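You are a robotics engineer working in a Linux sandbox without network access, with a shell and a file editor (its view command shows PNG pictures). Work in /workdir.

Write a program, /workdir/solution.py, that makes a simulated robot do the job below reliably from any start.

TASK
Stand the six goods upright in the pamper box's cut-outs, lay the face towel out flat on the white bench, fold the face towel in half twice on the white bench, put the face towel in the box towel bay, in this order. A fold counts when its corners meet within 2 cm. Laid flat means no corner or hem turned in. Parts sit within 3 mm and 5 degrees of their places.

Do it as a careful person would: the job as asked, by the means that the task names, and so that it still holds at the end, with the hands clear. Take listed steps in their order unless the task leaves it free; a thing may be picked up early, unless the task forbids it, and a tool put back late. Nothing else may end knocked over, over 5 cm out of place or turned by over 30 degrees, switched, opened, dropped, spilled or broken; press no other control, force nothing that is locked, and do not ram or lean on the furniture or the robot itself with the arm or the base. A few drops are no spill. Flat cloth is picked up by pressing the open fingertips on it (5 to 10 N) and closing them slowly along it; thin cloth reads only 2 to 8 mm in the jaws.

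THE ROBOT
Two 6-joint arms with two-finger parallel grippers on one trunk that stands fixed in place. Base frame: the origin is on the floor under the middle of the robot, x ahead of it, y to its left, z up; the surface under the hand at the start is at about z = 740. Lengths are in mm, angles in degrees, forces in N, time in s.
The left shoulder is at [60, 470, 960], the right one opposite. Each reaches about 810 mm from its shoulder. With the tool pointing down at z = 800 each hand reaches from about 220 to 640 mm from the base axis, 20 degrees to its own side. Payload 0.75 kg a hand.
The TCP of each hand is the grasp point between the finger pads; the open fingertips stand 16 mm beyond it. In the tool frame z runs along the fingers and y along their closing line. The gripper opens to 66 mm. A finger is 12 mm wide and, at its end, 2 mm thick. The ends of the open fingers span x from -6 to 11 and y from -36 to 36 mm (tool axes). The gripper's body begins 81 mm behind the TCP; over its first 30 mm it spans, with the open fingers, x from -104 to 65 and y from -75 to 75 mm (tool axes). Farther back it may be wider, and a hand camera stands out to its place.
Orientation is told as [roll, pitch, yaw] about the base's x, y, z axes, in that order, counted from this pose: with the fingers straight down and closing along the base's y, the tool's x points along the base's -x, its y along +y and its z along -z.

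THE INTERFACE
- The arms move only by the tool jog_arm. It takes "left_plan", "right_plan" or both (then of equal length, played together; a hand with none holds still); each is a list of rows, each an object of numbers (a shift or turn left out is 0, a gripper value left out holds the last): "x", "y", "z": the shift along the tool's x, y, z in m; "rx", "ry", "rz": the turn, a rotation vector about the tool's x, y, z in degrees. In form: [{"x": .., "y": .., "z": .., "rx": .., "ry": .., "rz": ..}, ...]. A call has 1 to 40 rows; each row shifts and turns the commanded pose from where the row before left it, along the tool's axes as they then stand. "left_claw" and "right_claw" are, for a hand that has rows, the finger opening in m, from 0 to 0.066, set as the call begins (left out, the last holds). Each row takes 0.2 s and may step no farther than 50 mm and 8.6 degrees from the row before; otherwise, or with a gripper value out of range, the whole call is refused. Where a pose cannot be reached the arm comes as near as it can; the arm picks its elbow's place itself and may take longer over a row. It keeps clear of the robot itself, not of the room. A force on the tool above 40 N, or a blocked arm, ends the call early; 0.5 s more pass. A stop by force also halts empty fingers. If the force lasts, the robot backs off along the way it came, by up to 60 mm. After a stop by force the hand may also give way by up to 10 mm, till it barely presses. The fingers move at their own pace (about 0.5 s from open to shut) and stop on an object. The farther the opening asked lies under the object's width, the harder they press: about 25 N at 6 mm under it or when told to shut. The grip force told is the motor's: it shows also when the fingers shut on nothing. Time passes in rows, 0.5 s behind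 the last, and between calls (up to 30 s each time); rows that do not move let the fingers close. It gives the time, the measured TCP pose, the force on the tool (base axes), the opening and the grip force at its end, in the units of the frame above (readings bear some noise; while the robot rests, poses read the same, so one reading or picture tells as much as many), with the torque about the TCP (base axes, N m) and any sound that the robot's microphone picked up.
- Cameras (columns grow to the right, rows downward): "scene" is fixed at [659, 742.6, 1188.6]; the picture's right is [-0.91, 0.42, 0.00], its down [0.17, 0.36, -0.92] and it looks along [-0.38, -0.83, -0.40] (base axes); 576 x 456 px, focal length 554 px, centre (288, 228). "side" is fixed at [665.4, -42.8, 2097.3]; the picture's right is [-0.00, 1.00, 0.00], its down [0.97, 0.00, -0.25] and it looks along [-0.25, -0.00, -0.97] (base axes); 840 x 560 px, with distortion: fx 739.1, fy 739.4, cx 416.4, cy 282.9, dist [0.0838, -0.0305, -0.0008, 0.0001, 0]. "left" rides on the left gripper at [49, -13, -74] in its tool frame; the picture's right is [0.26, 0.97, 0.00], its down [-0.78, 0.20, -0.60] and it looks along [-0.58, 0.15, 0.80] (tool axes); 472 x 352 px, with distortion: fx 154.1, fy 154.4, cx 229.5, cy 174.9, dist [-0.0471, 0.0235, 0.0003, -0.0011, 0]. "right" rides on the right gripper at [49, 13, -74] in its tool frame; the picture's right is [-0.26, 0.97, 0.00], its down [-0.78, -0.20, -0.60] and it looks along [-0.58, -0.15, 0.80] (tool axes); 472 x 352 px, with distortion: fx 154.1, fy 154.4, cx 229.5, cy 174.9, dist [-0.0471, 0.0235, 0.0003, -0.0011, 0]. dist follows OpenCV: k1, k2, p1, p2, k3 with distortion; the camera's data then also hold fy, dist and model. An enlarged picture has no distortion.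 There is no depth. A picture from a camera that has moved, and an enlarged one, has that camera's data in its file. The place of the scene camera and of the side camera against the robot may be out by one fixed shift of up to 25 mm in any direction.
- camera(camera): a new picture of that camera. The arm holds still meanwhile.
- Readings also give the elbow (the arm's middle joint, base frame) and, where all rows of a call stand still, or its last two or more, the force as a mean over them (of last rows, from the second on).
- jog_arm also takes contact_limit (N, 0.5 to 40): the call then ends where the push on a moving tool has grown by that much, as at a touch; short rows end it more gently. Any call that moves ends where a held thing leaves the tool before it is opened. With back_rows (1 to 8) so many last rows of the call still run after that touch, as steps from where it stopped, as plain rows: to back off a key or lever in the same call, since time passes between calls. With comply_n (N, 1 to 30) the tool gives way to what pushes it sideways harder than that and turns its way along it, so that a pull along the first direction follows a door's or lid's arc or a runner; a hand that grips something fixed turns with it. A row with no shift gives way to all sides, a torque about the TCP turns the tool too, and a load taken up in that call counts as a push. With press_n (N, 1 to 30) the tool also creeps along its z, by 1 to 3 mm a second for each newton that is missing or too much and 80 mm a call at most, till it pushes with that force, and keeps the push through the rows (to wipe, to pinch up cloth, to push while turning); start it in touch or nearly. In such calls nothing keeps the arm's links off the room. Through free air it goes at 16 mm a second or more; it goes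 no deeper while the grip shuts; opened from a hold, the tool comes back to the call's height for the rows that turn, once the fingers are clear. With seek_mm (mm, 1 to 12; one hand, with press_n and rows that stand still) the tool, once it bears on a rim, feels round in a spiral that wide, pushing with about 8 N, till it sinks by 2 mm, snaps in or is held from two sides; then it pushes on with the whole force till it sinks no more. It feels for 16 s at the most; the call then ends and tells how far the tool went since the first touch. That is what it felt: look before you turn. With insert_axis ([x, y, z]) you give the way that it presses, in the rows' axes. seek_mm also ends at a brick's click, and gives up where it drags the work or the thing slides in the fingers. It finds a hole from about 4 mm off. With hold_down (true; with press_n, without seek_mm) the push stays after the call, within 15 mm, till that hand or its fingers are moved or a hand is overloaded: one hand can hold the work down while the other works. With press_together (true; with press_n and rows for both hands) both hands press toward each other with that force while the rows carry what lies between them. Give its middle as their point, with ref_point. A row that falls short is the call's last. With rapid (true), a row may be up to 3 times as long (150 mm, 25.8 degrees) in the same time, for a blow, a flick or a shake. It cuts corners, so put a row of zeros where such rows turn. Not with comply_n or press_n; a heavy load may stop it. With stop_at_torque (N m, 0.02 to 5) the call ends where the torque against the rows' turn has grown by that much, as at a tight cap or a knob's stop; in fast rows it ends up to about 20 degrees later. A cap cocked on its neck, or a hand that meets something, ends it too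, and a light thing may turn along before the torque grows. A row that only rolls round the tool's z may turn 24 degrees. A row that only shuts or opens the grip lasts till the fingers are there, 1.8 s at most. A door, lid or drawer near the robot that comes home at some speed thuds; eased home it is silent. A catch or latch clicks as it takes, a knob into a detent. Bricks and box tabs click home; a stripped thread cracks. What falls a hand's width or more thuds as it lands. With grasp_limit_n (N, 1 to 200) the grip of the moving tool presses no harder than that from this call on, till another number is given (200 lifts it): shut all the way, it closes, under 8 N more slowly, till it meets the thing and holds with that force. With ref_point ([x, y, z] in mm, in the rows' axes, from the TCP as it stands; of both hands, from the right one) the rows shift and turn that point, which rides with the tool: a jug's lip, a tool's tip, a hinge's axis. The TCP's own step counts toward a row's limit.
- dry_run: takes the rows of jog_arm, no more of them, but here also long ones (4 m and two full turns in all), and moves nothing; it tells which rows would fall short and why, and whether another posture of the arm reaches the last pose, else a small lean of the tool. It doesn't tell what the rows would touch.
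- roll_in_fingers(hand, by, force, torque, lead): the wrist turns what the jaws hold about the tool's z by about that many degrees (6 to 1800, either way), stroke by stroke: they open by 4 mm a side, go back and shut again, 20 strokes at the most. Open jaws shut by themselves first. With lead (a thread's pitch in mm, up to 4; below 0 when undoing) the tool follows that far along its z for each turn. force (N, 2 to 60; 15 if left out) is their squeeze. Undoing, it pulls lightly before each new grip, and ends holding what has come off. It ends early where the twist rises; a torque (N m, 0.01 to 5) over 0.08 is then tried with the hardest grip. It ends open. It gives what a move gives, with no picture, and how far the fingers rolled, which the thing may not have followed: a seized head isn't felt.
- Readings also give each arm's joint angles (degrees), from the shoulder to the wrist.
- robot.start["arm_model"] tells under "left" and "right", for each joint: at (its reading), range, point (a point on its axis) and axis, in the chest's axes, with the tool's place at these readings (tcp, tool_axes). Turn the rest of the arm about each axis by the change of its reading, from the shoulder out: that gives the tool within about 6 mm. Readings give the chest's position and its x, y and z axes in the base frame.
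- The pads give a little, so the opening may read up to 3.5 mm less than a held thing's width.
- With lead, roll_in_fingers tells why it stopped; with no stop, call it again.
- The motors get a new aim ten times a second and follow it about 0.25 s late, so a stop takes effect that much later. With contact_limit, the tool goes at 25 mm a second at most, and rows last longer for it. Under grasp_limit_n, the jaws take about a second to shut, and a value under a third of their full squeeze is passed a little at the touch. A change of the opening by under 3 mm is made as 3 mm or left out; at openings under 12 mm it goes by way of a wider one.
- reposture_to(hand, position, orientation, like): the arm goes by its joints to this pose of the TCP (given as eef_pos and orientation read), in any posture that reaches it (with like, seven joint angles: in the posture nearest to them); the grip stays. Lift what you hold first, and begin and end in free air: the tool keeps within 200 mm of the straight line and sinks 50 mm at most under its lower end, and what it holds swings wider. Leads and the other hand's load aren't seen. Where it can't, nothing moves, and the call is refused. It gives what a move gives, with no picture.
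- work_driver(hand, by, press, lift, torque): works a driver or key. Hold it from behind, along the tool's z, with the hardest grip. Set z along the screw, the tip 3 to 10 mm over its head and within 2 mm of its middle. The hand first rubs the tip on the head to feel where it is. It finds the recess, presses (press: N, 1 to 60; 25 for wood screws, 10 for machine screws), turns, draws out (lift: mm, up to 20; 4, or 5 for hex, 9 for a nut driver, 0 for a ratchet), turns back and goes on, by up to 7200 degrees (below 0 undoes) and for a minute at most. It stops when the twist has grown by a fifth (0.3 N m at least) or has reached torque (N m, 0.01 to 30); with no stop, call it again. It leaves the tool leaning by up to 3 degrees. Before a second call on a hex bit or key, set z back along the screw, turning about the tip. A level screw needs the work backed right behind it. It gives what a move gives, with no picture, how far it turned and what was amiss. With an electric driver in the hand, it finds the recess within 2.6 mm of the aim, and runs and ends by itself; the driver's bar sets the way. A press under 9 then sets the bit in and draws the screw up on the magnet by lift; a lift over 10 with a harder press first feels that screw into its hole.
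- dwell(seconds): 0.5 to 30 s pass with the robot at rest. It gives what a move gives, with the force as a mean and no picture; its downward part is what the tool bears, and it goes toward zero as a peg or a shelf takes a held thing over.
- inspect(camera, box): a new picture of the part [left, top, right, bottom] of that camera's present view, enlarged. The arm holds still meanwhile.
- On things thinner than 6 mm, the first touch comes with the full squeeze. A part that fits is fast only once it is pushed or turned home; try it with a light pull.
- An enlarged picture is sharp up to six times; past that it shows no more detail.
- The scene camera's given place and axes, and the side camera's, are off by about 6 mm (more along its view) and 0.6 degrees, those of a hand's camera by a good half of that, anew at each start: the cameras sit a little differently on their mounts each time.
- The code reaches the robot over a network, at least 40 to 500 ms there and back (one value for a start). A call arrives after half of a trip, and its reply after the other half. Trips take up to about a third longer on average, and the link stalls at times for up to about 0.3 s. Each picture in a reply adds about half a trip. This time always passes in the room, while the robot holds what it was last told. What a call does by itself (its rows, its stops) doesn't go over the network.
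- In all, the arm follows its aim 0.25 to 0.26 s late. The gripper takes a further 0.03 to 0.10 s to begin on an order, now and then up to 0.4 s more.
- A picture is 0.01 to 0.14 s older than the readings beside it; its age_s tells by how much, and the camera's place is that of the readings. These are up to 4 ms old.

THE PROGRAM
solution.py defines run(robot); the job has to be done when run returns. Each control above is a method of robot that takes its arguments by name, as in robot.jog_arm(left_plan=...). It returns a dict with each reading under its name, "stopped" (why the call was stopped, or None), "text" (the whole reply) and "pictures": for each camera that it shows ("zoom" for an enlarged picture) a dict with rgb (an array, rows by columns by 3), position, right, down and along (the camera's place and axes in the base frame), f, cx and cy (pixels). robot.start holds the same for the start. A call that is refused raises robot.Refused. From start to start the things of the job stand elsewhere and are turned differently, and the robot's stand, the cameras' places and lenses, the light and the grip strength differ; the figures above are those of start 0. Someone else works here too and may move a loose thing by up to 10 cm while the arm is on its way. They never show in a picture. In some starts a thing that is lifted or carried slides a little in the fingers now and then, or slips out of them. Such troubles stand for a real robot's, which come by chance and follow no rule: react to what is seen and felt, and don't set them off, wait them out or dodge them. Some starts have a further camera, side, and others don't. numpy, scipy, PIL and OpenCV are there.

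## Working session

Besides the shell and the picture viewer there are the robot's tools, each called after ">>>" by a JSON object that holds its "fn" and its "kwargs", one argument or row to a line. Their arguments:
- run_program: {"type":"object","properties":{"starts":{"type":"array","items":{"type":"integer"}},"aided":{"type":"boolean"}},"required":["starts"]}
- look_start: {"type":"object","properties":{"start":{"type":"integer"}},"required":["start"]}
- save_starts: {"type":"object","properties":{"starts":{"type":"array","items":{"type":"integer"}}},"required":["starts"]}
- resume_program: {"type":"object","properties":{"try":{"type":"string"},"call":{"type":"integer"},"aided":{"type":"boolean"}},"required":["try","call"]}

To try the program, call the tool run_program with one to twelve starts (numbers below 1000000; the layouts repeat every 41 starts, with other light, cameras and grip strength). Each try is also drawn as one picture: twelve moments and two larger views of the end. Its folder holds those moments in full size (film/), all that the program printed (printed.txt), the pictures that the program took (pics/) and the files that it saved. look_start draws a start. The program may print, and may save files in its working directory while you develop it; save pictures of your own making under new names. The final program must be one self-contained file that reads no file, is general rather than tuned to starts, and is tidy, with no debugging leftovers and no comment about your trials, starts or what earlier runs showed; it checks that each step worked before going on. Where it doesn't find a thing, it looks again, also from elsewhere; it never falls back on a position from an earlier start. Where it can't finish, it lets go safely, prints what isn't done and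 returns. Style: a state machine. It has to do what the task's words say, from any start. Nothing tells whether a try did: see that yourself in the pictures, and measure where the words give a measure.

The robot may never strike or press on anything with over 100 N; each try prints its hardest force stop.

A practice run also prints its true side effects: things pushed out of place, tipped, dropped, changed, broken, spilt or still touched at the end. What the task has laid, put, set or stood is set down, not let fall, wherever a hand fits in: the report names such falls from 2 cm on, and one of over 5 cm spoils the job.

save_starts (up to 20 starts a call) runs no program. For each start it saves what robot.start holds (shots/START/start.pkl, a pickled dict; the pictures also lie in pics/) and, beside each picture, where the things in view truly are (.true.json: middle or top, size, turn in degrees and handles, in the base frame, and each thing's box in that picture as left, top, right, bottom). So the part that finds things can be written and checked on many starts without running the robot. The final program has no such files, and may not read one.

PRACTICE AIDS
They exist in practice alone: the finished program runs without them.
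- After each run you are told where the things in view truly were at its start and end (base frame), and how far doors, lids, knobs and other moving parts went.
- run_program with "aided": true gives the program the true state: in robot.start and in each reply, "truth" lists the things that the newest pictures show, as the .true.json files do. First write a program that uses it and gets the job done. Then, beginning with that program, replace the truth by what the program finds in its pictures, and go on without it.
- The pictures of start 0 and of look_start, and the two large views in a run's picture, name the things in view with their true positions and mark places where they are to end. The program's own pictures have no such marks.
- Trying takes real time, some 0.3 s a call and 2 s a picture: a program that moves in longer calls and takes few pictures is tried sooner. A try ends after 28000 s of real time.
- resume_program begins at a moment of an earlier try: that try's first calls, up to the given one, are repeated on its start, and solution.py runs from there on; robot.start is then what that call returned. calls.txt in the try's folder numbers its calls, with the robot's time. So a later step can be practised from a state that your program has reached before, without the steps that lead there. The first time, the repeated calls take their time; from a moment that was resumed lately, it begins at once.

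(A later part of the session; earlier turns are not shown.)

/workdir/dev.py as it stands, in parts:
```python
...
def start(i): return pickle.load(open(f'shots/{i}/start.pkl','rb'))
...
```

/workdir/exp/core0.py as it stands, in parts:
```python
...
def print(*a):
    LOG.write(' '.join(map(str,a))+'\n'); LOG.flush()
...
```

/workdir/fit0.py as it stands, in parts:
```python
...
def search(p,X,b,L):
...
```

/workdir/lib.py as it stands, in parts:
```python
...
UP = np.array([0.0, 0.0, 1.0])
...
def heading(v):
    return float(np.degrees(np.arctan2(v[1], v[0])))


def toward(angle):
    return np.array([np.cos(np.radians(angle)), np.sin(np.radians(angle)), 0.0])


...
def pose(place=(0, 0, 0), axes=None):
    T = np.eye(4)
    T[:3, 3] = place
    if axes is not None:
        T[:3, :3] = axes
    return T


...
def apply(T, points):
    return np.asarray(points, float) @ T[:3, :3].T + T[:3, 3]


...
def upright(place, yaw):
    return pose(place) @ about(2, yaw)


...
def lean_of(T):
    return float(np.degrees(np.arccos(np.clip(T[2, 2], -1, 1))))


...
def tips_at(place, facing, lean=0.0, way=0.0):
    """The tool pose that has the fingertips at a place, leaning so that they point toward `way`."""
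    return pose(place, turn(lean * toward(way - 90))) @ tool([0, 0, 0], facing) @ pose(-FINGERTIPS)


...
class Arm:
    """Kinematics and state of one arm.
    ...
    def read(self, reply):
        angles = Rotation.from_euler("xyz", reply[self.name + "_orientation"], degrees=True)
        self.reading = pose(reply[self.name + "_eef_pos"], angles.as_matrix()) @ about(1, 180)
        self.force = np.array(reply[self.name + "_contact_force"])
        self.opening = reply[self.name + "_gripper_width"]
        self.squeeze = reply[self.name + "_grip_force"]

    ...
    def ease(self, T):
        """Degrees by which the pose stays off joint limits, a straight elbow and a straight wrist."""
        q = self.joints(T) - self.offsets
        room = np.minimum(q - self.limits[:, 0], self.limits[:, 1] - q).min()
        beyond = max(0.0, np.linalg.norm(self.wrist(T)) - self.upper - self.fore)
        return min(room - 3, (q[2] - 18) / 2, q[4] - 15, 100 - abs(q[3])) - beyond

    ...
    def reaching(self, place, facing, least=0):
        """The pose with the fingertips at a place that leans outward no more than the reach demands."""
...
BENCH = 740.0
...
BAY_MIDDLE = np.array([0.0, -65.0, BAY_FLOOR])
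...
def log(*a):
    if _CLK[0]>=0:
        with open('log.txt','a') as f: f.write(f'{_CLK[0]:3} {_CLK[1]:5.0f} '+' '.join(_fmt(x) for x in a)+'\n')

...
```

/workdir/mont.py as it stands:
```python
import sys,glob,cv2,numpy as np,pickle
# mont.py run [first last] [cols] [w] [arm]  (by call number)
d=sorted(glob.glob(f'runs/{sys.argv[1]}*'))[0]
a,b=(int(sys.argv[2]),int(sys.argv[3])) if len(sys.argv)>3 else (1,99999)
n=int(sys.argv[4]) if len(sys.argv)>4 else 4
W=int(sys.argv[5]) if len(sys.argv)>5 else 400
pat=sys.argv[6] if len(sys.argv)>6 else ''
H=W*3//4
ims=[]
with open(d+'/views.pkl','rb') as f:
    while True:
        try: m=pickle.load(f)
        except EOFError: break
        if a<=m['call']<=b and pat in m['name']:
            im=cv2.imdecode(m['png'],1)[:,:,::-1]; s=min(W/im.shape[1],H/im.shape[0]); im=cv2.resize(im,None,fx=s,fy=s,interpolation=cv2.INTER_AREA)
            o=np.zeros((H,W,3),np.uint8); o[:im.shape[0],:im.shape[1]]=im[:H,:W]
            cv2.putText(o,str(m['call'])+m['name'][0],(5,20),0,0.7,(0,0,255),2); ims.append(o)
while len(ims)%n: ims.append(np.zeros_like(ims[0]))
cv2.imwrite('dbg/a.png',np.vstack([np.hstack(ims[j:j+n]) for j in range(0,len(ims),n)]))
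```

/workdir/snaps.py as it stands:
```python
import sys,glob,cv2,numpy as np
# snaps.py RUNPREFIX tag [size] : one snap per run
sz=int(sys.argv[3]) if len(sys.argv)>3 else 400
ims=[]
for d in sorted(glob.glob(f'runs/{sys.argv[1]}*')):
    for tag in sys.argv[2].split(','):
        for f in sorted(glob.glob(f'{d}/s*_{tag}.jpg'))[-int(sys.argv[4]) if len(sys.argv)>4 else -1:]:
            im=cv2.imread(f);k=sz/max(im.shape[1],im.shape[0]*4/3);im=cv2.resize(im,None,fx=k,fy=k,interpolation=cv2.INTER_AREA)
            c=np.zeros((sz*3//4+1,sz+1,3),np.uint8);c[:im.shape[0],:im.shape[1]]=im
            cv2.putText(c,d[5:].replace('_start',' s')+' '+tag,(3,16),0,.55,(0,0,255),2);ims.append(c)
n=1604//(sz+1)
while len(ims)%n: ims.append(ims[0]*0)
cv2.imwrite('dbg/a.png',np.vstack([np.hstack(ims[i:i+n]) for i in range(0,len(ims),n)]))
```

View /workdir/dbg/a.png

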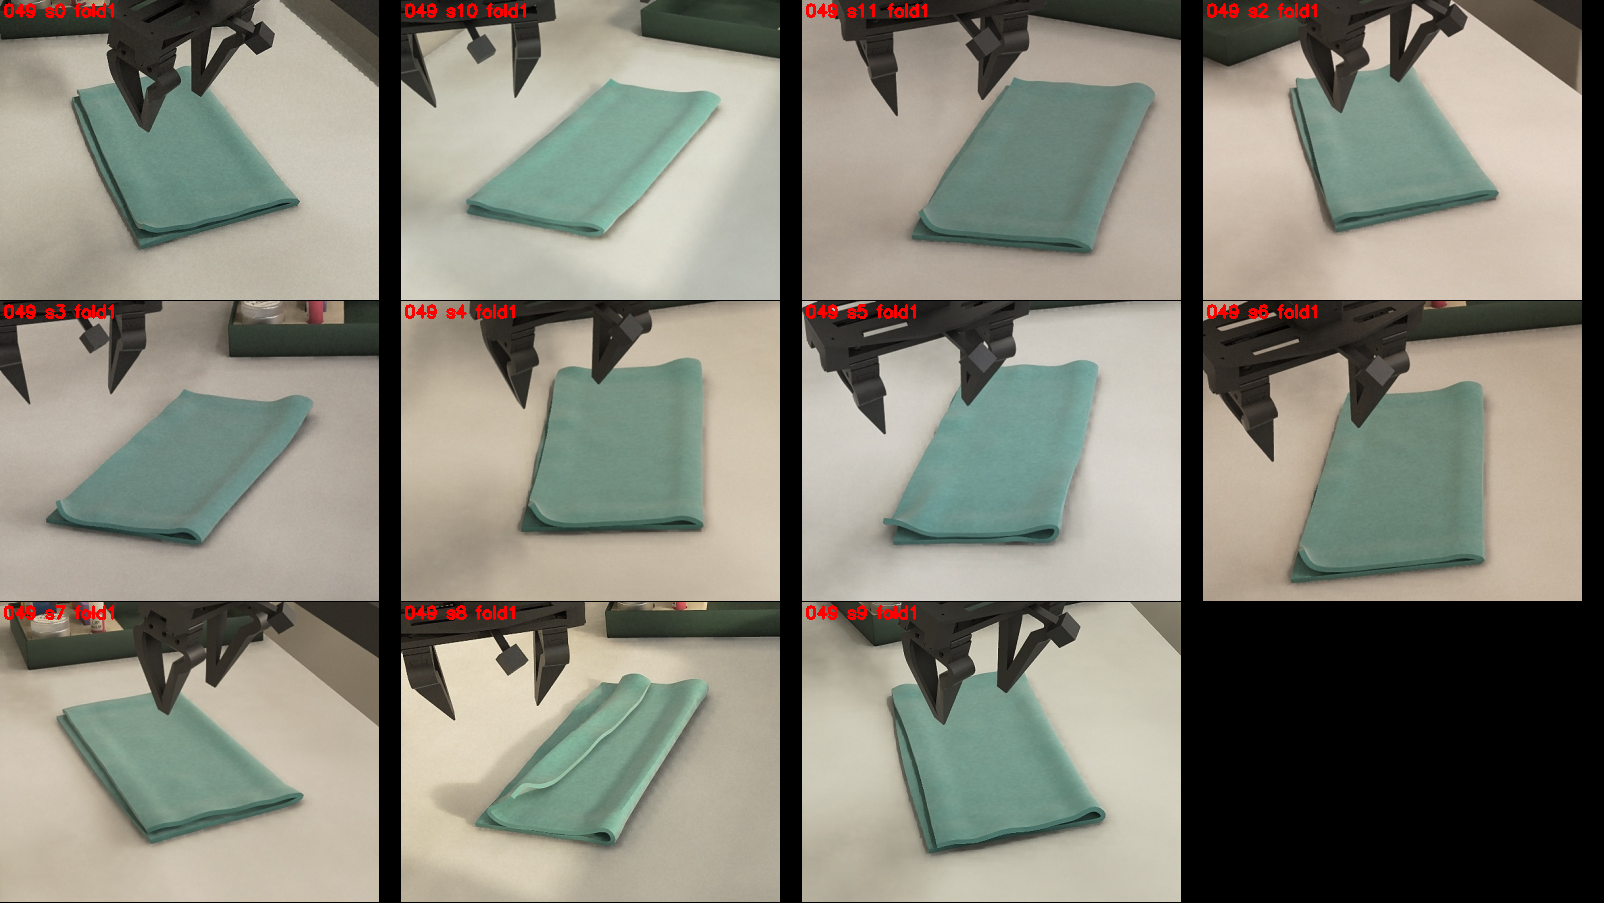

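```bash
cd /workdir; cat > st.py <<'P'
import sys,glob,re,numpy as np
for d in sorted(glob.glob(f'runs/{sys.argv[1]}*')):
    L=open(d+'/log.txt').read().splitlines()
    k=[i for i,l in enumerate(L) if '== stow' in l]
    if not k: continue
    def T(l): return np.array(re.findall(r'-?\d+\.?\d*',l[l.find('| T')+3:l.find('open')]),float).reshape(4,3)
    prev=[l for l in L[:k[-1]] if '| T' in l][-1];c=T(prev);o=np.argsort(c[:,2])
    S=L[k[-1]:]
    pin=[l for l in S if ' pinched ' in l][0];hang=[l for l in S if ' route ' in l][0];dn=[l for l in S if ' down ' in l][0]
    print(d[5:],re.search(r'pinched (\S+ \S+)',pin)[1],dn[dn.find("'["):][:24],'hang z',(T(hang)[o,2]-T(hang)[o[0],2]),'final z',T([l for l in S if ' stowed ' in l][0])[o,2]-744, hang.split('|')[0][15:])
P
python3 st.py 049; python3 snaps.py 049 stowed
```

```text
049_start0 [[8.9 24.7]] '[-2.18 -0.74 -1.28]', ' hang z [ 0.  7. 18. 30.] final z [ 8. 13. 20. 23.]  [-9.07 -2.03] 
049_start10 [[8.5 22.9]] '[1.06 -2.31 -0.65]', '[ hang z [ 0. 20. 14. 21.] final z [ 3. 18. 13. 32.]  [28.07 22.63] 
049_start11 [[8.2 26.6]] '[-5.81 -3.71 -1.18]', ' hang z [ 0.  6. 19. 18.] final z [ 3.  9. 11. 21.]  [1.97 -8.37] 
049_start2 [[10.8 21.1]] '[-3.26 -1.14 -0.57]', ' hang z [ 0. 17. 24. 15.] final z [ 5. 13. 21. 30.]  [6.25 15.01] 
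049_start3 [[7.7 24.8]] '[-1.56 0.19 -0.98]', '[ hang z [ 0. 14.  8. 22.] final z [18. 28. 26. 40.]  [-4.31 3.44] 
049_start4 [[9.0 32.6]] '[-0.12 -0.8 -0.68]', '[ hang z [ 0. 17. 27. 18.] final z [ 3. 14. 28. 33.]  [-6.29 11.22] 
049_start5 [[8.8 19.0]] '[-2.02 -2.51 -1.18]', ' hang z [ 0. 10. 11. 11.] final z [ 3. 10. 13. 31.]  [-4.59 11.11] 
049_start6 [[9.5 32.4]] '[-2.66 -1.12 -1.51]', ' hang z [ 0. 10. 14. 22.] final z [ 3. 14. 19. 30.]  [-3.39 0.85] 
049_start7 [[8.7 33.2]] '[-2.69 -0.83 -1.44]', ' hang z [ 0.  0. 20. 26.] final z [ 3.  6. 18. 24.]  [-5.74 2.46] 
049_start8 [[8.8 8.2]] '[-3.23 -2.09 -1.47]', ' hang z [  0. 242. 247. 244.] final z [ 3.  9.  5. 20.]  [-3.24 9.51] 
049_start9 [[8.3 30.7]] '[-2.64 -0.22 -1.41]', ' hang z [ 0.  4. 25. 24.] final z [ 3. 12. 29. 25.]  [6.52 14.08] 
```

View /workdir/dbg/a.png

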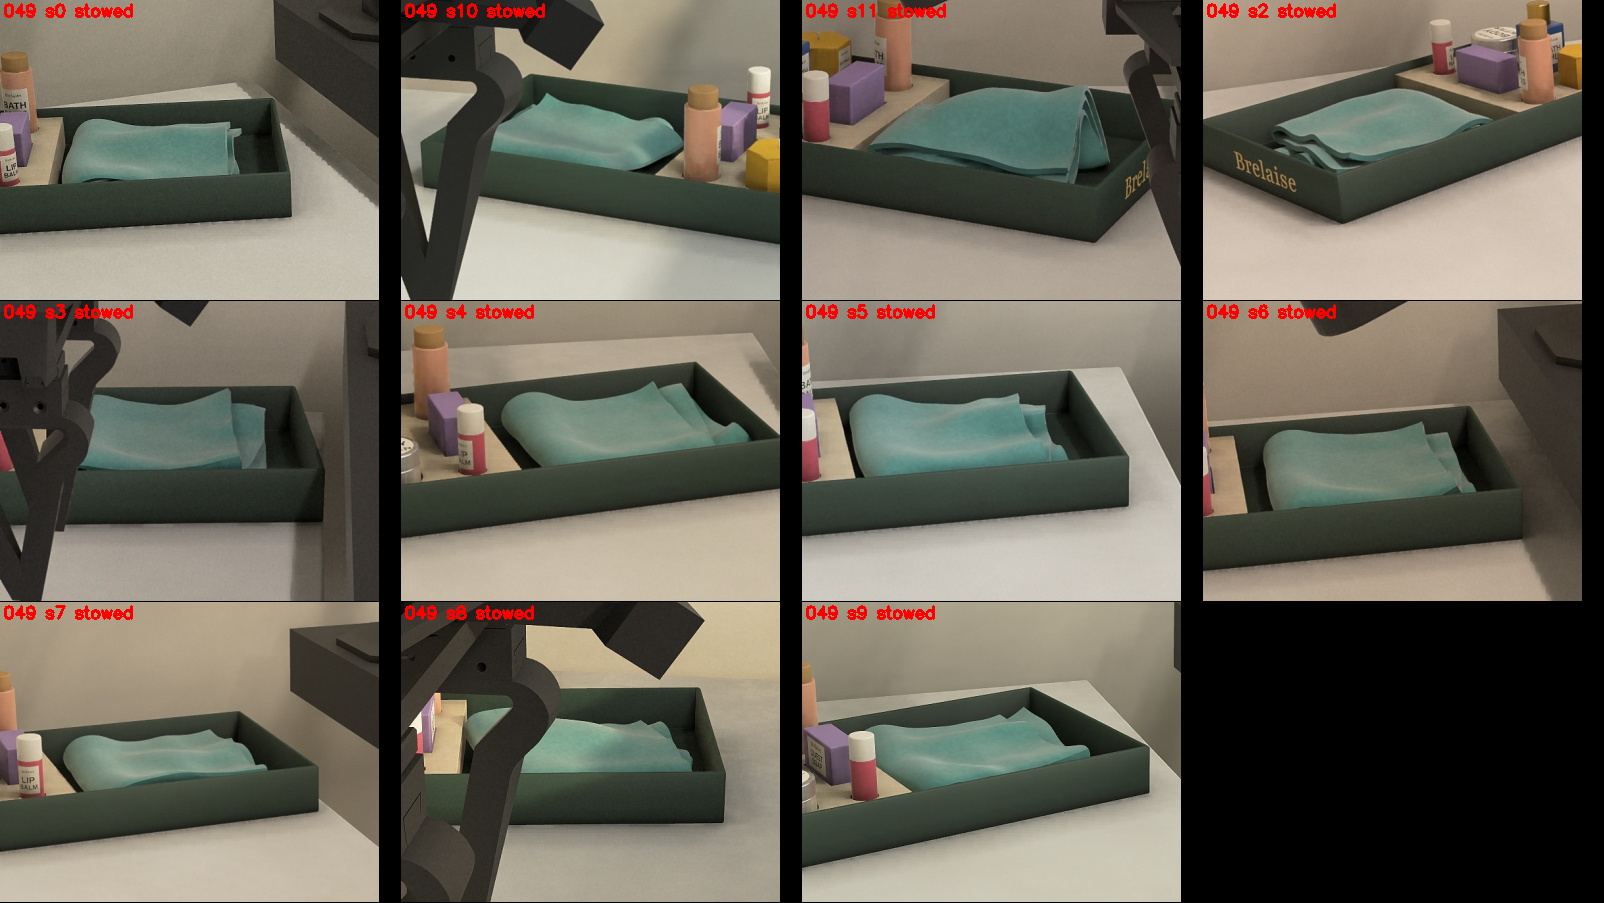

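```bash
cd /workdir; for s in 1 7 9 0; do echo "## $s"; sed -n '/== park_box/,/== fold_once/p' runs/049_start$s/log.txt | grep -E " (tips|pair|pinched|hang|laid|TROUBLE|dragged) " | grep -v False | sed -E 's/ 740.0\]/]/g; s/([0-9]{2,})\.[0-9]+/\1/g; s/ top [0-9.]+//' | cut -c1-4,10-230 | awk '/pinched|hang/{sub(/\| T.*/,"")}1' | head -32; done; grep -B3 -h "the force on" runs/049_start{0,7,9,1}/log.txt | grep -E "down|STOPPED" | cut -c1-200
```

```text
## 1
177  tips [266 419 -36 0.78] [413 287 177 0.56] [308 426 -118 0.42] [414 340 161 0.36] [332 205 94 0.29] | T [[419 335 749] [354 270 742] [416 281 743] [269 413 743]] open 0.22
186  dragged left 7 17 [341 -68 759] [-5.5 16 7.2]
198  tips [421 -31 -177 0.69] [268 105 -38 0.58] [308 112 -120 0.36] [333 -104 99 0.2] [296 115 -107 0.2] | T [[411 36 746] [354 -37 743] [423 -35 743] [267 102 743]] open 0.23
198  pair [268 105] [421 -31] True
204  TROUBLE stopped in row 1 (left hand): the force on the tool passed its limit at 40 N (the readings are from after the stop); the commanded pose is now the measured one
220  tips [427 -29 -173 0.78] [270 110 -38 0.52] [413 35 132 0.18] [384 -78 107 0.14] [290 118 -110 0.14] | T [[418 28 746] [353 -36 743] [425 -33 743] [269 108 743]] open 0.23
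220  pair [270 110] [427 -29] True
226  pinched [[4.6 28] [4.4 27]] 
229  hang [1.77 232 -1.24] [4.4 4.4] 
233  laid | T [[582 120 743] [464 -127 744] [330 -114 743] [292 162 743]] open 0.76
245  tips [465 -118 69 0.76] [291 169 -47 0.62] [580 125 -145 0.59] [332 -109 103 0.41] [297 -91 28 0.1] | T [[582 120 743] [464 -127 744] [330 -114 743] [292 162 743]] open 0.76
258  dragged left 7 3.56 [304 17 744] [8.0 -12 -0.8]
270  tips [455 -119 74 0.8] [553 132 -141 0.62] [262 169 -47 0.43] [277 -92 25 0.16] [524 -84 142 0.08] | T [[554 127 743] [454 -129 743] [324 -114 756] [261 163 746]] open 0.81
270  pair [553 132] [455 -119] True
276  pinched [[4.4 28] [4.4 7.3]] 
278  TROUBLE stopped in row 32 (right hand): the held thing left the tool; the commanded pose is now the measured one
295  tips [650 150 -150 0.77] [566 201 -109 0.27] [596 191 -129 0.21] [619 44 129 0.19] [607 194 -122 0.15] | T [[317 153 749] [607 164 777] [633 86 743] [598 184 764]] open 0.35
295  TROUBLE the towel shows no corners
311  tips [649 150 -149 0.57] [613 50 121 0.36] [315 157 -30 0.21] [596 191 -129 0.21] [577 202 -107 0.19] | T [[317 153 749] [607 164 777] [633 86 743] [598 184 764]] open 0.35
323  dragged left 7 7.89 [431 15 749] [-9.8 15 6.5]
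335  tips [595 82 -145 0.79] [572 -20 128 0.55] [512 129 -107 0.24] [546 115 -126 0.23] [262 80 -26 0.14] | T [[266 74 749] [548 91 782] [582 19 743] [541 111 765]] open 0.36
335  pair [512 129] [262 80] True
341  pinched [[12 25] [3.4 27]] 
343  hang [2.48 232 2.39] [10 2.5] 
347  laid | T [[287 -101 749] [361 172 757] [401 179 743] [313 174 767]] open 0.37
359  tips [344 212 -65 0.66] [459 162 -153 0.37] [312 179 -54 0.16] [302 194 -76 0.16] [297 169 -37 0.16] | T [[287 -101 749] [361 172 757] [401 179 743] [313 174 767]] open 0.37
359  TROUBLE the towel shows no corners
375  tips [344 210 -67 0.77] [461 159 -161 0.4] [301 179 -63 0.2] [312 171 -50 0.18] [295 162 -33 0.18] | T [[287 -101 749] [361 172 757] [401 179 743] [313 174 767]] open 0.37
375  TROUBLE the towel shows no corners
391  tips [344 210 -65 0.7] [468 159 -157 0.37] [295 163 -39 0.31] [301 180 -63 0.21] [315 187 -55 0.17] | T [[287 -101 749] [361 172 757] [401 179 743] [313 174 767]] open 0.37
391  TROUBLE the towel shows no corners
407  tips [345 208 -66 0.57] [460 159 -161 0.41] [301 179 -63 0.2] [295 162 -34 0.19] [312 170 -48 0.18] | T [[287 -101 749] [361 172 757] [401 179 743] [313 174 767]] open 0.37
## 7
198  tips [373 424 -28 0.7] [545 308 -179 0.54] [472 219 103 0.5] [417 437 -112 0.39] [440 236 29 0.13] | T [[551 366 753] [494 291 743] [550 309 743] [378 425 743]] open 0.23
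207  dragged left 7 16 [373 138 756] [-4.7 7.7 7.2]
218  tips [313 271 -35 0.75] [356 275 -121 0.55] [385 65 92 0.34] [472 143 179 0.32] [449 253 -67 0.24] | T [[481 212 754] [422 131 743] [477 143 743] [317 271 743]] open 0.24
218  pair [313 271] [385 65] True
224  pinched [[4.2 32] [7.3 23]] 
226  hang [0.0 255 -1.2] [4.2 6.2] 
230  laid | T [[559 54 743] [369 -119 744] [411 -88 761] [291 172 752]] open 0.61
243  tips [553 55 -160 0.63] [281 173 -64 0.32] [462 -125 121 0.24] [296 -129 56 0.23] [292 -107 -9.54 0.03] | T [[559 54 743] [369 -119 744] [411 -88 761] [291 172 752]] open 0.61
255  dragged left 7 3.74 [345 157 744] [5.8 -8.5 -1.6]
269  tips [370 -118 60 0.64] [538 110 -157 0.64] [263 226 -65 0.46] [290 -94 63 0.2] | T [[544 111 743] [375 -118 743] [402 -30 749] [272 225 751]] open 0.68
269  pair [538 110] [370 -118] True
275  pinched [[3.9 32] [4.2 32]] 
277  hang [-0.55 238 1.63] [3.9 4.2] 
281  laid | T [[304 161 762] [294 -114 767] [579 -105 743] [548 193 743]] open 0.85
293  tips [542 192 -125 0.78] [573 -104 137 0.57] [276 -119 49 0.09] [295 157 20 0.07] [313 107 -1.3 0.05] | T [[304 161 762] [294 -114 767] [579 -105 743] [548 193 743]] open 0.85
306  dragged right 7 3.17 [299 -59 744] [5.2 7.0 -1.5]
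319  tips [538 -130 134 0.79] [245 -126 47 0.63] [530 169 -130 0.62] [273 148 -72 0.12] [268 120 37 0.07] | T [[279 143 750] [250 -129 749] [545 -131 743] [535 168 743]] open 0.9
319  pair [530 169] [538 -130] True
325  pinched [[3.9 33] [3.9 32]] 
327  hang [-0.25 246 3.19] [3.4 3.9] 
331  laid | T [[563 158 743] [541 -139 743] [334 -122 748] [313 168 756]] open 0.78
343  tips [559 159 -135 0.67] [537 -138 124 0.63] [306 173 -98 0.27] [293 169 -51 0.24] [331 -121 102 0.1] | T [[563 158 743] [541 -139 743] [334 -122 748] [313 168 756]] open 0.78
343  pair [559 159] [537 -138] True
349  pinched [[3.9 32] [3.6 32]] 
351  hang [1.37 249 3.81] [3.6 3.4] 
355  laid | T [[259 162 744] [288 -123 749] [581 -102 743] [543 196 743]] open 0.97
380  dragged right 7 2.21 [432 -92 743] [9.8 11 -2.1]
## 9
195  tips [338 327 -26 0.86] [394 344 -113 0.61] [440 121 108 0.35] [503 323 -120 0.34] [502 215 -179 0.27] | T [[501 323 745] [441 194 743] [500 219 743] [337 327 743]] open 0.23
205  dragged left 7 12 [345 152 752] [-4.2 6.7 4.1]
217  tips [288 271 -32 0.86] [393 288 -87 0.76] [390 66 104 0.36] [335 280 -117 0.32] [452 181 -171 0.26] | T [[393 288 743] [397 133 743] [443 163 748] [287 271 743]] open 0.27
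217  pair [288 271] [390 66] True
223  pinched [[3.7 33] [6.8 20]] 
225  hang [0.09 261 -2.16] [3.6 4.2] 
229  laid | T [[580 107 743] [475 -172 744] [411 -90 749] [312 183 765]] open 0.74
241  tips [477 -171 110 0.84] [580 110 -148 0.61] [306 -108 31 0.39] | T [[580 107 743] [475 -172 744] [411 -90 749] [312 183 765]] open 0.74
254  dragged left 7 2.88 [337 154 744] [6.3 -8.1 0.5]
266  tips [297 -90 32 0.5] [477 -147 116 0.44] [565 134 -147 0.4] [280 208 -50 0.17] [298 -107 48 0.11] | T [[566 133 743] [475 -152 744] [400 -62 749] [288 207 764]] open 0.78
279  dragged left 7 1.70 [415 188 742] [8.2 -7.8 -1.4]
291  tips [569 184 -148 0.64] [481 -98 117 0.43] [308 -50 35 0.35] [272 254 -45 0.2] [299 -61 47 0.07] | T [[567 186 743] [481 -100 744] [404 -13 749] [286 255 764]] open 0.8
291  pair [569 184] [481 -98] True
297  pinched [[3.8 32] [4.6 10]] 
299  hang [-0.99 254 -0.54] [3.8 3.6] 
303  laid | T [[298 173 744] [309 -112 748] [600 -108 743] [585 191 743]] open 0.97
327  dragged right 7 2.47 [460 -89 743] [11 12 -2.4]
## 0
200  tips [297 422 -31 0.78] [343 434 -114 0.58] [457 323 168 0.21] [459 286 177 0.21] [356 212 41 0.2] | T [[456 363 767] [410 280 742] [455 287 743] [296 423 743]] open 0.23
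209  dragged left 7 16 [385 92 756] [-6.7 9.5 5.9]
221  tips [394 277 -76 0.8] [311 279 -37 0.76] [352 289 -118 0.56] [472 124 178 0.53] [360 63 36 0.2] | T [[393 278 743] [414 131 743] [473 125 743] [310 280 743]] open 0.27
231  dragged left 7 17 [314 26 759] [-4.0 10 6.3]
243  tips [344 185 -76 0.82] [265 185 -37 0.77] [419 25 -178 0.68] [308 195 -120 0.22] [419 137 -157 0.22] | T [[344 184 743] [364 39 743] [420 28 743] [263 186 743]] open 0.28
243  pair [265 185] [419 25] True
249  pinched [[2.7 25] [3.5 24]] 
252  hang [-0.06 224 -3.53] [2.7 3.0] 
256  laid | T [[600 148 743] [540 -133 743] [341 -126 756] [302 161 743]] open 0.86
268  tips [538 -133 91 0.6] [600 144 -137 0.53] [303 160 -49 0.39] [333 -129 95 0.36] [340 -141 109 0.12] | T [[600 148 743] [540 -133 743] [341 -126 756] [302 161 743]] open 0.86
281  dragged left 7 4.02 [308 76 745] [6.9 -9.7 -1.3]
294  tips [529 -123 105 0.82] [564 165 -134 0.59] [265 171 -45 0.36] [293 -120 80 0.33] | T [[564 168 743] [530 -122 743] [301 -118 756] [265 173 743]] open 0.89
294  pair [564 165] [529 -123] True
300  pinched [[4.1 25] [4.9 24]] 
302  hang [-0.67 239 1.1] [4.3 4.3] 
306  laid | T [[262 162 743] [274 -126 750] [563 -122 743] [553 177 743]] open 0.98
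330  dragged right 7 3.17 [421 -100 743] [7.6 10 -1.9]
406   776 STOPPED stopped in row 4 (left hand): the force on the tool passed its limit at 46 N (the readings are from after the stop); the commanded pose is now the measured one
456  1090 STOPPED stopped in row 3 (left hand): the force on the tool passed its limit at 43 N (the readings are from after the stop); the commanded pose is now the measured one
405   828 STOPPED stopped in row 4 (left hand): the force on the tool passed its limit at 47 N (the readings are from after the stop); the commanded pose is now the measured one
203   335 down ('left', '[-1.58 1.39 -0.47]', '[-5.7 11.3 11.9]') ('right', '[-1.13 0.59 0.78]', '[-2.5 -3.6 9.8]')
204   336 STOPPED stopped in row 1 (left hand): the force on the tool passed its limit at 40 N (the readings are from after the stop); the commanded pose is now the measured one
```

```bash
cd /workdir; python3 snaps.py 049 laid 266 4
```

```text
(no output)
```

View /workdir/dbg/a.png

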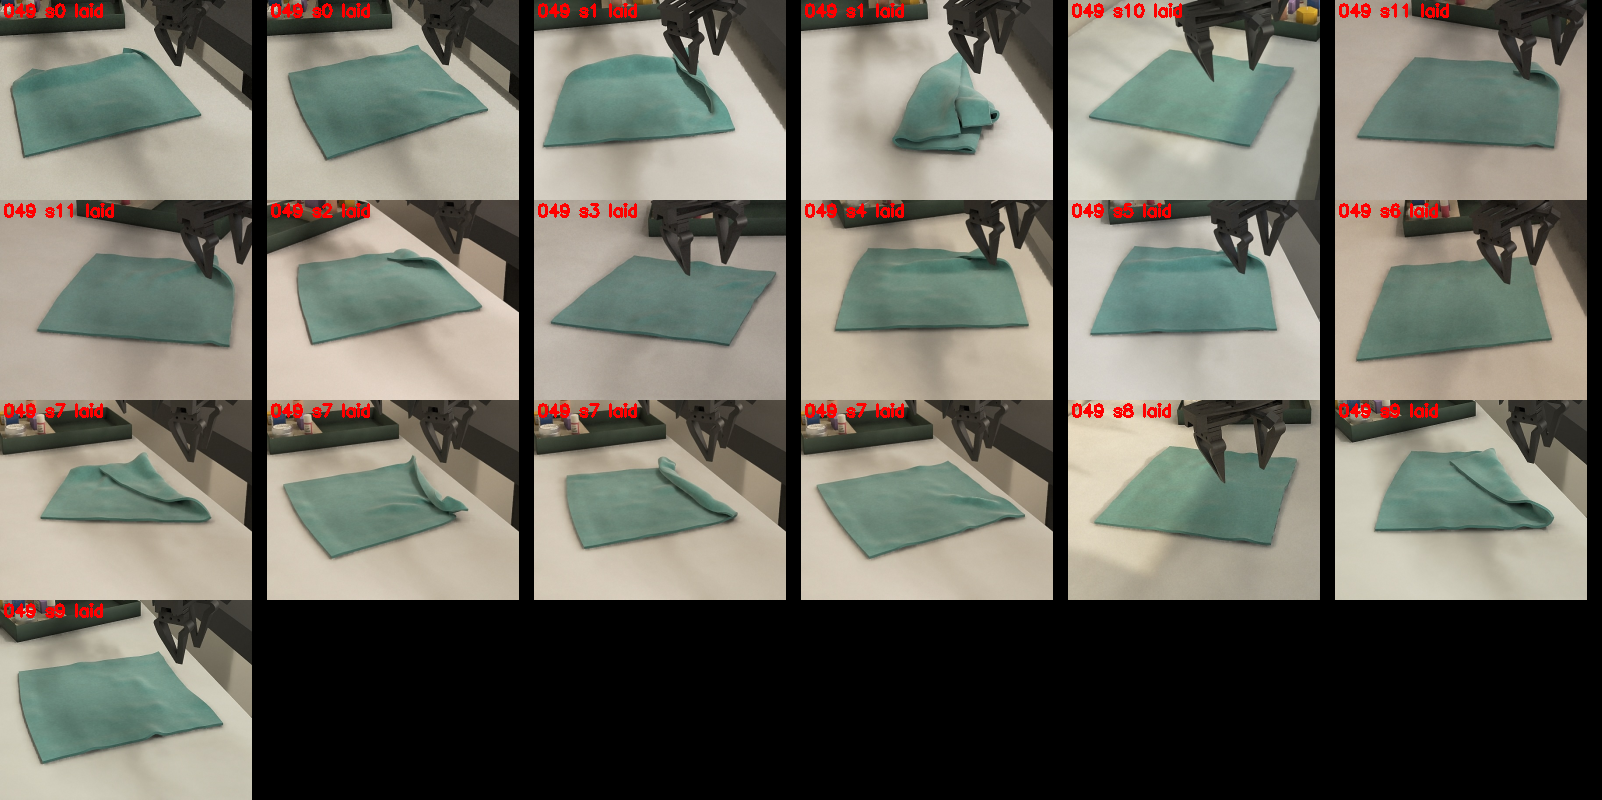

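```bash
cd /workdir; grep -B4 -A1 "TROUBLE stopped" runs/049_start0/log.txt | cut -c1-160; sed -n '404,407p' runs/049_start0/calls.txt | cut -c1-200; grep -A3 -E "^--40[456] " runs/049_start0/replies.txt | cut -c1-700; grep -B6 -A3 "missed the box" runs/049_start5/log.txt | cut -c1-200; python3 -c "
import json,glob
for s in (0,1,4,10):
  t=json.load(open(glob.glob(f'shots/{s}/pics/*scene.true.json')[0]));t=t if isinstance(t,list) else t.get('things',t)
  print([{k:v for k,v in x.items() if k!='box'} for x in t if 'bench' in x['name']])"
```

```text
404   771 towel [406.9 229.31 740.0] 0.26 1.00 2
404   771 shape [148.6 158.8 153.21 150.97] [3.85 8.31 1.95 4.17] 1.09 [[332.03 152.19] [480.61 150.2] [483.12 308.98] [330.02 303.15]] | T [[472 153 753] [472 
404   771 == bring_quarter 
406   776 STOPPED stopped in row 4 (left hand): the force on the tool passed its limit at 46 N (the readings are from after the stop); the commanded pose is now
406   776 TROUBLE stopped in row 4 (left hand): the force on the tool passed its limit at 46 N (the readings are from after the stop); the commanded pose is now
406   776 == recover 
404 771.1 s inspect
405 774.2 s jog_arm
406 775.5 s jog_arm
407 776.6 s jog_arm
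--404 1.89 times; it has an f, cx and cy of its own
--405 clock: 774.2
left_eef_pos: [408.1, 230.6, 767.6]
left_orientation: [-0.2, -14.6, 2.1]
left_contact_force: [-5.4, 1.3, 21.2]
--
--406 clock: 775.5
left_eef_pos: [415.9, 226.5, 769.2]
left_orientation: [-1.3, -16.8, 2.0]
left_contact_force: [-0.7, 0.7, 4.0]
 58   107 == set_down 
 60   114 held butter tin [-0.22 -0.15 -0.67 -0.2 -0.09 0.0] 0.51 104
 64   121 == choose 
 64   121 == shift_box 
 67   131 box [0.33 0.11 -1.05 0.19 0.14 0.05] 0.97 338
 70   136 wall [-0.11 -0.04 0.48 -0.13 0.06 -0.22] 0.00
 70   136 TROUBLE the fingers missed the box's wall
 70   136 == recover 
 74   142 == survey 
 82   159 box [-0.04 8.89 0.37 0.03 -0.03 0.51] 0.05 17
[{'name': 'white bench', 'top': [540.0, 60.0, 740.0], 'size': [1380.0, 680.0], 'yaw': -90.0}]
[{'name': 'white bench', 'top': [490.0, 60.0, 740.0], 'size': [1380.0, 680.0], 'yaw': -90.0}]
[{'name': 'white bench', 'top': [540.0, -40.0, 740.0], 'size': [1380.0, 680.0], 'yaw': -90.0}]
[{'name': 'white bench', 'top': [490.0, 110.0, 740.0], 'size': [1380.0, 680.0], 'yaw': -90.0}]
```

```bash
cd /workdir; for s in 0 7 9 2; do echo "# $s"; grep -vE "^(left_|right_|chest|--[0-9]+ clock|$)" runs/049_start$s/replies.txt | grep -vE "times; it has|^Picture|^picture" | sed -E 's/^--[0-9]+ //; s/[0-9]+(\.[0-9]+)?/N/g' | cut -c1-220 | sort | uniq -c | sort -rn | head -8; done; awk '/^--39[0-9] |^--40[0-5] /{n=$1} /^left_eef_pos|^left_orient|^left_joint/{if(n)printf "%s ", $0; if(n&&/joint/){print n;n=""}}' runs/049_start0/replies.txt | cut -c1-200
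```

```text
# 0
    206 right joints allow a turn about the tool's z of: [N, -N]
    154 left joints allow a turn about the tool's z of: [N, -N]
     44 stops so far: N, the hardest at N N
     41 taken
      1 stopped in row N (left hand): the force on the tool passed its limit at N N (the readings are from after the stop); the commanded pose is now the measured one
      1 left hand out of reach, approached as far as the arm can: row N (row N: joint N at its end (N is at the shoulder); short by N mm and N degrees)
# 7
    250 right joints allow a turn about the tool's z of: [N, -N]
    165 left joints allow a turn about the tool's z of: [N, -N]
     42 stops so far: N, the hardest at N N
     40 taken
      1 stopped in row N (left hand): the force on the tool passed its limit at N N (the readings are from after the stop); the commanded pose is now the measured one
      1 left hand out of reach, approached as far as the arm can: row N (row N: joint N at its end (N is at the shoulder); short by N mm and N degrees)
# 9
    202 right joints allow a turn about the tool's z of: [N, -N]
    156 left joints allow a turn about the tool's z of: [N, -N]
     42 stops so far: N, the hardest at N N
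     40 taken
      1 stopped in row N (left hand): the force on the tool passed its limit at N N (the readings are from after the stop); the commanded pose is now the measured one
      1 left hand out of reach, approached as far as the arm can: row N (row N: joint N at its end (N is at the shoulder); short by N mm and N degrees)
# 2
    165 right joints allow a turn about the tool's z of: [N, -N]
    127 left joints allow a turn about the tool's z of: [N, -N]
     36 taken
left_eef_pos: [407.4, 427.1, 761.2] left_orientation: [-10.8, 1.0, 4.8] left_joint angles: [0.9, 25.0, 0.0, 121.2, 19.1, 35.3, -10.1] --390
left_eef_pos: [407.8, 426.9, 759.6] left_orientation: [-10.7, 0.9, 4.7] left_joint angles: [1.0, 25.3, 0.0, 121.2, 19.0, 34.9, -10.0] --391
left_eef_pos: [409.4, 369.1, 830.2] left_orientation: [7.5, 0.3, 4.7] left_joint angles: [19.8, 18.1, 0.0, 113.3, -8.4, 52.3, 29.9] --392
left_eef_pos: [410.6, 368.6, 831.1] left_orientation: [7.5, 0.1, 4.7] left_joint angles: [19.8, 18.1, 0.0, 113.1, -8.6, 52.4, 29.9] --394
left_eef_pos: [415.6, 175.3, 781.3] left_orientation: [49.6, -0.5, 3.8] left_joint angles: [50.8, 66.6, 0.0, 45.7, -28.1, 109.0, 55.7] --395
left_eef_pos: [415.4, 175.7, 781.8] left_orientation: [49.9, -0.4, 3.8] left_joint angles: [50.8, 66.7, 0.0, 45.5, -28.2, 109.3, 55.5] --396
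left_eef_pos: [415.9, 153.7, 801.5] left_orientation: [49.4, -0.6, 3.6] left_joint angles: [52.1, 69.9, 0.0, 34.7, -28.8, 116.1, 52.8] --397
left_eef_pos: [358.2, 188.4, 965.5] left_orientation: [-0.5, 1.9, -42.3] left_joint angles: [43.1, 13.1, 0.0, 91.1, 0.5, 77.8, 0.7] --399
left_eef_pos: [451.0, 197.2, 884.0] left_orientation: [1.6, 0.4, 56.2] left_joint angles: [34.7, 30.0, 0.0, 80.7, 0.5, 70.8, 90.6] --401
left_eef_pos: [359.7, 192.5, 884.0] left_orientation: [-0.4, 1.8, -41.0] left_joint angles: [42.6, 18.3, 0.0, 100.0, 0.6, 63.6, 1.2] --403
left_eef_pos: [408.1, 230.6, 767.6] left_orientation: [-0.2, -14.6, 2.1] left_joint angles: [39.0, 28.5, 0.0, 112.9, -19.8, 28.9, 57.5] --405
```

```bash
cd /workdir; for s in 0 7 9; do grep -B3 "out of reach" runs/049_start$s/replies.txt | cut -c1-250 | tail -2; done; cat runs/049_start*/replies.txt | grep -vE "^(left_|right_|chest|--[0-9]+ clock|$)" | grep -vE "times; it has|^Picture|^picture|joints allow|stops so far|taken" | sed -E 's/^--[0-9]+ //; s/[0-9]+(\.[0-9]+)?/N/g' | cut -c1-220 | sort | uniq -c | sort -rn | head;  grep -A22 "^--397 " runs/049_start0/replies.txt | cut -c1-200 | tail -10; sed -n '/^class Shape/,/^class Good/p' src/20_shapes.py | head -5; grep -A24 "^--70 " runs/049_start5/replies.txt | grep -E "right|stop" | cut -c1-200; python3 mont.py 049_start5 64 76 4 400
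```

```text
left_elbow: [245.8, 231.8, 1007.0]
left hand out of reach, approached as far as the arm can: row 3 (row 3: joint 2 at its end (1 is at the shoulder); short by 10.0 mm and 0.0 degrees)
left_elbow: [254.0, 237.0, 1003.9]
left hand out of reach, approached as far as the arm can: row 2 (row 2: joint 2 at its end (1 is at the shoulder); short by 8.0 mm and 0.0 degrees)
left_elbow: [244.0, 230.9, 1006.9]
left hand out of reach, approached as far as the arm can: row 3 (row 3: joint 2 at its end (1 is at the shoulder); short by 10.0 mm and 0.0 degrees)
      4 stopped in row N (left hand): the force on the tool passed its limit at N N (the readings are from after the stop); the commanded pose is now the measured one
      3 left hand out of reach, approached as far as the arm can: row N (row N: joint N at its end (N is at the shoulder); short by N mm and N degrees)
      2 stopped in row N (right hand): the held thing left the tool; the commanded pose is now the measured one
right_wrist_torque: [0.12, -0.13, 0.0]
right_gripper_width: 65.9
right_grip_force: 0.0
right_joint angles: [10.2, -21.4, 0.0, 119.4, 0.5, 83.1, 12.9]
right_elbow: [6.9, -480.0, 1261.2]
left joints allow a turn about the tool's z of: [220.0, -120.0]
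chest position: [0.1, -0.0, 960.0]
chest axes: [[1.0, 0.0, 0.0], [0.0, 1.0, 0.0], [0.0, 0.0, 1.0]]
--398 2.43 times; it has an f, cx and cy of its own
--399 clock: 760.6
class Shape:
    """A thing as convex solids that hide and edges that show."""

    def __init__(self, solids, edges):
        self.solids = solids
right_eef_pos: [421.1, -103.5, 778.7]
right_orientation: [0.6, -1.7, -176.2]
right_contact_force: [1.3, 1.1, 2.9]
right_mean force: [1.12, 1.33, 3.29]
right_wrist_torque: [-0.15, 0.29, 0.0]
right_gripper_width: 0.0
right_grip_force: 22.6
right_joint angles: [45.2, 46.3, 0.0, 72.8, 0.7, 62.5, -139.0]
right_elbow: [242.1, -287.1, 1123.9]
right joints allow a turn about the tool's z of: [310.0, -30.0]
```

View /workdir/dbg/a.png

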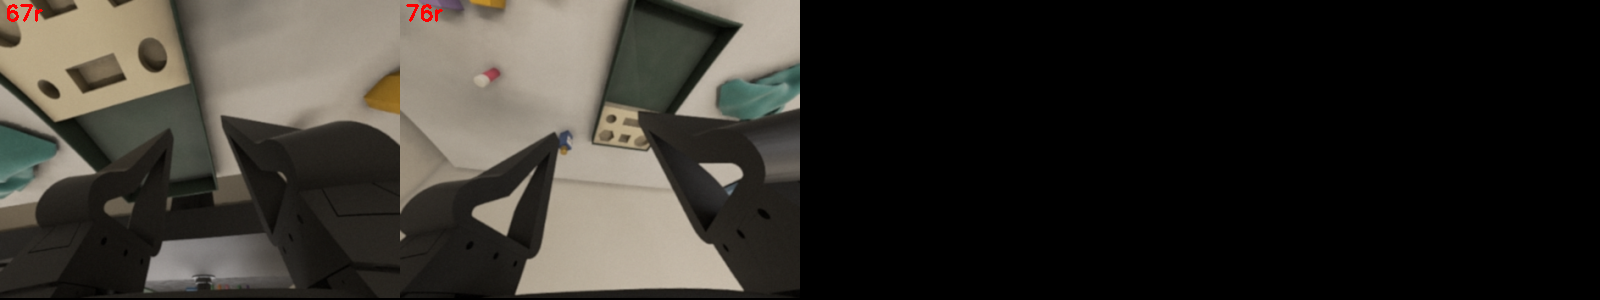

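```bash
cd /workdir; cat dev.py | head -30; cat > e1.py <<'P'
from lib import *
import pickle
st=pickle.load(open('shots/0/start.pkl','rb'))
L,R=Arm('left',st),Arm('right',st)
print(L.limits.round(),L.upper,L.fore,L.hand)
def route(box,way,lean):
    middle=apply(box,BAY_MIDDLE)
    course=[(60,235,0),(55,170,0),(10,135,lean/3),(-38,75,lean*.75),(-72,20,lean)]
    out=[]
    for side in (-90,90):
        r=[tips_at(middle+a*toward(way)+UP*z,way+side,l,way) for a,z,l in course]
        r+=[r[-1]@pose([0,0,-40])]
        out.append(min(map(R.ease,r)))
    return out
for yaw in (-116,-90,-64,64,90,116):
    print('yaw',yaw)
    for x in (400,460,520,580,620):
        print('  ',x,*[np.round(route(upright([x,-410,BENCH],yaw),yaw+d,lean)).astype(int) for lean in (45,30) for d in (45,135)])
print('fold1 end')
for x in (540,570,600):
  for out,back in ((20,0),(20,25),(20,40),(30,40),(10,40)):
    e=[]
    for arm in (L,R):
        f=-55*arm.side;v=out*toward(f)+back*toward(f-90*arm.side)
        T=tips_at([x-30,25+arm.side*135,758],f,np.linalg.norm(v),heading(v));e+=[arm.ease(T),arm.ease(T@pose([0,0,-40]))]
    print(x,out,back,np.round(e))
print('fold2')
for x in (380,420,460):
  for y in (290,340,400):
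    T=tips_at([x,y-148+35,772],0,-50,-90);S=tips_at([x,y+138,745],0,10,-90);print(x,y,np.round([L.ease(S),L.ease(T),L.ease(T@pose([0,0,-40]))]))
print('lay away')
for x,z in ((260,1050),(260,985),(340,915),(440,835),(540,765),(585,752),(610,752)):
    print(x,z,[(round(a.ease(T)),round(180-lean_of(T))) for a in (L,R) for T in [a.reaching([x,25+a.side*132,z],-135*a.side)]])
P
python3 e1.py
```

```text
import numpy as np, cv2, json, pickle, glob
def load_pic(path):
    p=json.load(open(path.replace('.png','.json')))
    for k in ('position','right','down','along','dist'):
        if k in p: p[k]=np.array(p[k],float)
    p['rgb']=cv2.imread(path)[:,:,::-1].copy()
    return p
def start(i): return pickle.load(open(f'shots/{i}/start.pkl','rb'))
def truth(i):
    T={}
    for f in glob.glob(f'shots/{i}/pics/*.true.json'):
        for t in json.load(open(f))['things']: T[t['name']]=t
    return T
def proj(p,X):
    X=np.asarray(X,float); d=X-p['position']
    x,y,z=d@p['right'],d@p['down'],d@p['along']
    x=x/z;y=y/z
    if 'dist' in p:
        k1,k2,p1,p2,k3=p['dist']; r2=x*x+y*y; s=1+k1*r2+k2*r2*r2+k3*r2**3
        x,y=x*s+2*p1*x*y+p2*(r2+2*x*x), y*s+p1*(r2+2*y*y)+2*p2*x*y
    return np.stack([p['f']*x+p['cx'],p.get('fy',p['f'])*y+p['cy']],-1)
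def ortho(p,c,yaw,w,h,res,z):
    u,v=np.meshgrid((np.arange(int(w/res))+.5)*res-w/2,(np.arange(int(h/res))+.5)*res-h/2)
    a=np.radians(yaw); X=np.stack([c[0]+u*np.cos(a)+v*np.sin(a),c[1]+u*np.sin(a)-v*np.cos(a),np.full_like(u,z)],-1)
    q=proj(p,X).astype(np.float32)
    return cv2.remap(p['rgb'],q[...,0],q[...,1],cv2.INTER_CUBIC)
def save(n,im): cv2.imwrite('dbg/'+n+'.png',im[:,:,::-1] if im.ndim==3 else im)
def grid(ims,n,size=None):
    ims=list(ims); h,w=ims[0].shape[:2]
    if size: w,h=size
[[-175.  175.]
 [ -93.   81.]
 [  -9.  167.]
 [-175.  175.]
 [-105.  126.]
 [-175.  175.]] 305.8512710452583 300.0296651999599 199.82021919715734
yaw -116
   400 [ 4 33] [-73 -77] [ 3 38] [-74 -77]
   460 [ 4 29] [-68 -70] [-2 35] [-64 -67]
   520 [ 0 24] [-63 -66] [-5 28] [-49 -53]
   580 [-4 18] [-58 -60] [-7 18] [-14 -18]
   620 [-7  9] [-53 -56] [-5  9] [-19 -18]
yaw -90
   400 [ 5 30] [3 2] [13 22] [ 9 -7]
   460 [10 29] [1 0] [ 5 22] [12 -2]
   520 [14 26] [4 2] [-3 23] [12  4]
   580 [10 15] [9 3] [-6 15] [13  8]
   620 [4 5] [ 1 -4] [-1  5] [1 1]
yaw -64
   400 [-14 -11] [34 -3] [-11  -7] [26  5]
   460 [-23 -21] [34 -2] [-9 -6] [28  6]
   520 [-26 -24] [27  0] [0 3] [27  6]
   580 [-24 -22] [17  2] [2 3] [17  1]
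   620 [-20 -18] [7 4] [ -6 -10] [ 7 -2]
yaw 64
   400 [16 -2] [-55 -56] [24 -2] [1 1]
   460 [3 0] [-113 -115] [14  0] [-58 -59]
   520 [-46 -40] [-173 -174] [-11  -3] [-118 -119]
   580 [-103  -97] [-232 -233] [-70 -64] [-177 -179]
   620 [-141 -135] [-271 -273] [-109 -103] [-217 -218]
yaw 90
   400 [-4 -2] [-37 -40] [14 15] [7 6]
   460 [-64 -60] [-93 -95] [-18 -14] [-42 -45]
   520 [-123 -119] [-149 -152] [-78 -73] [ -99 -102]
   580 [-182 -178] [-206 -209] [-137 -133] [-156 -160]
   620 [-222 -218] [-244 -247] [-177 -173] [-195 -199]
yaw 116
   400 [-46 -44] [3 2] [4 5] [16 16]
   460 [-106 -104] [-38 -42] [-53 -51] [3 1]
   520 [-166 -164] [-89 -94] [-113 -111] [-48 -53]
   580 [-226 -224] [-142 -147] [-173 -171] [-103 -108]
   620 [-266 -263] [-178 -183] [-213 -211] [-140 -145]
fold1 end
540 20 0 [20. 23. 21. 26.]
540 20 25 [16. 20. 12. 16.]
540 20 40 [6. 9. 2. 4.]
540 30 40 [10. 13.  7. 10.]
540 10 40 [ -0.  -1. -10. -17.]
570 20 0 [21. 26. 16. 22.]
570 20 25 [10. 14.  5.  9.]
570 20 40 [ -1.  -0. -10.  -9.]
570 30 40 [4. 7. 0. 4.]
570 10 40 [-22. -28. -40. -44.]
600 20 0 [17. 21. 11. 16.]
600 20 25 [ 3.  7. -6. -1.]
600 20 40 [-23. -25. -40. -40.]
600 30 40 [ -4.  -1. -12.  -8.]
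600 10 40 [-50. -56. -67. -72.]
fold2
380 290 [17.  5.  0.]
380 340 [19. 13. 11.]
380 400 [22. 20. 20.]
420 290 [ 22.  -2. -18.]
420 340 [23.  8.  5.]
420 400 [26. 16. 15.]
460 290 [ 27. -23. -42.]
460 340 [28.  1. -4.]
460 400 [31. 11.  9.]
lay away
260 1050 [(28, 0), (23, 0)]
260 985 [(34, 0), (29, 0)]
340 915 [(33, 0), (27, 0)]
440 835 [(25, 0), (19, 0)]
540 765 [(9, 0), (6, 5)]
585 752 [(7, 10), (4, 15)]
610 752 [(6, 15), (7, 25)]
```

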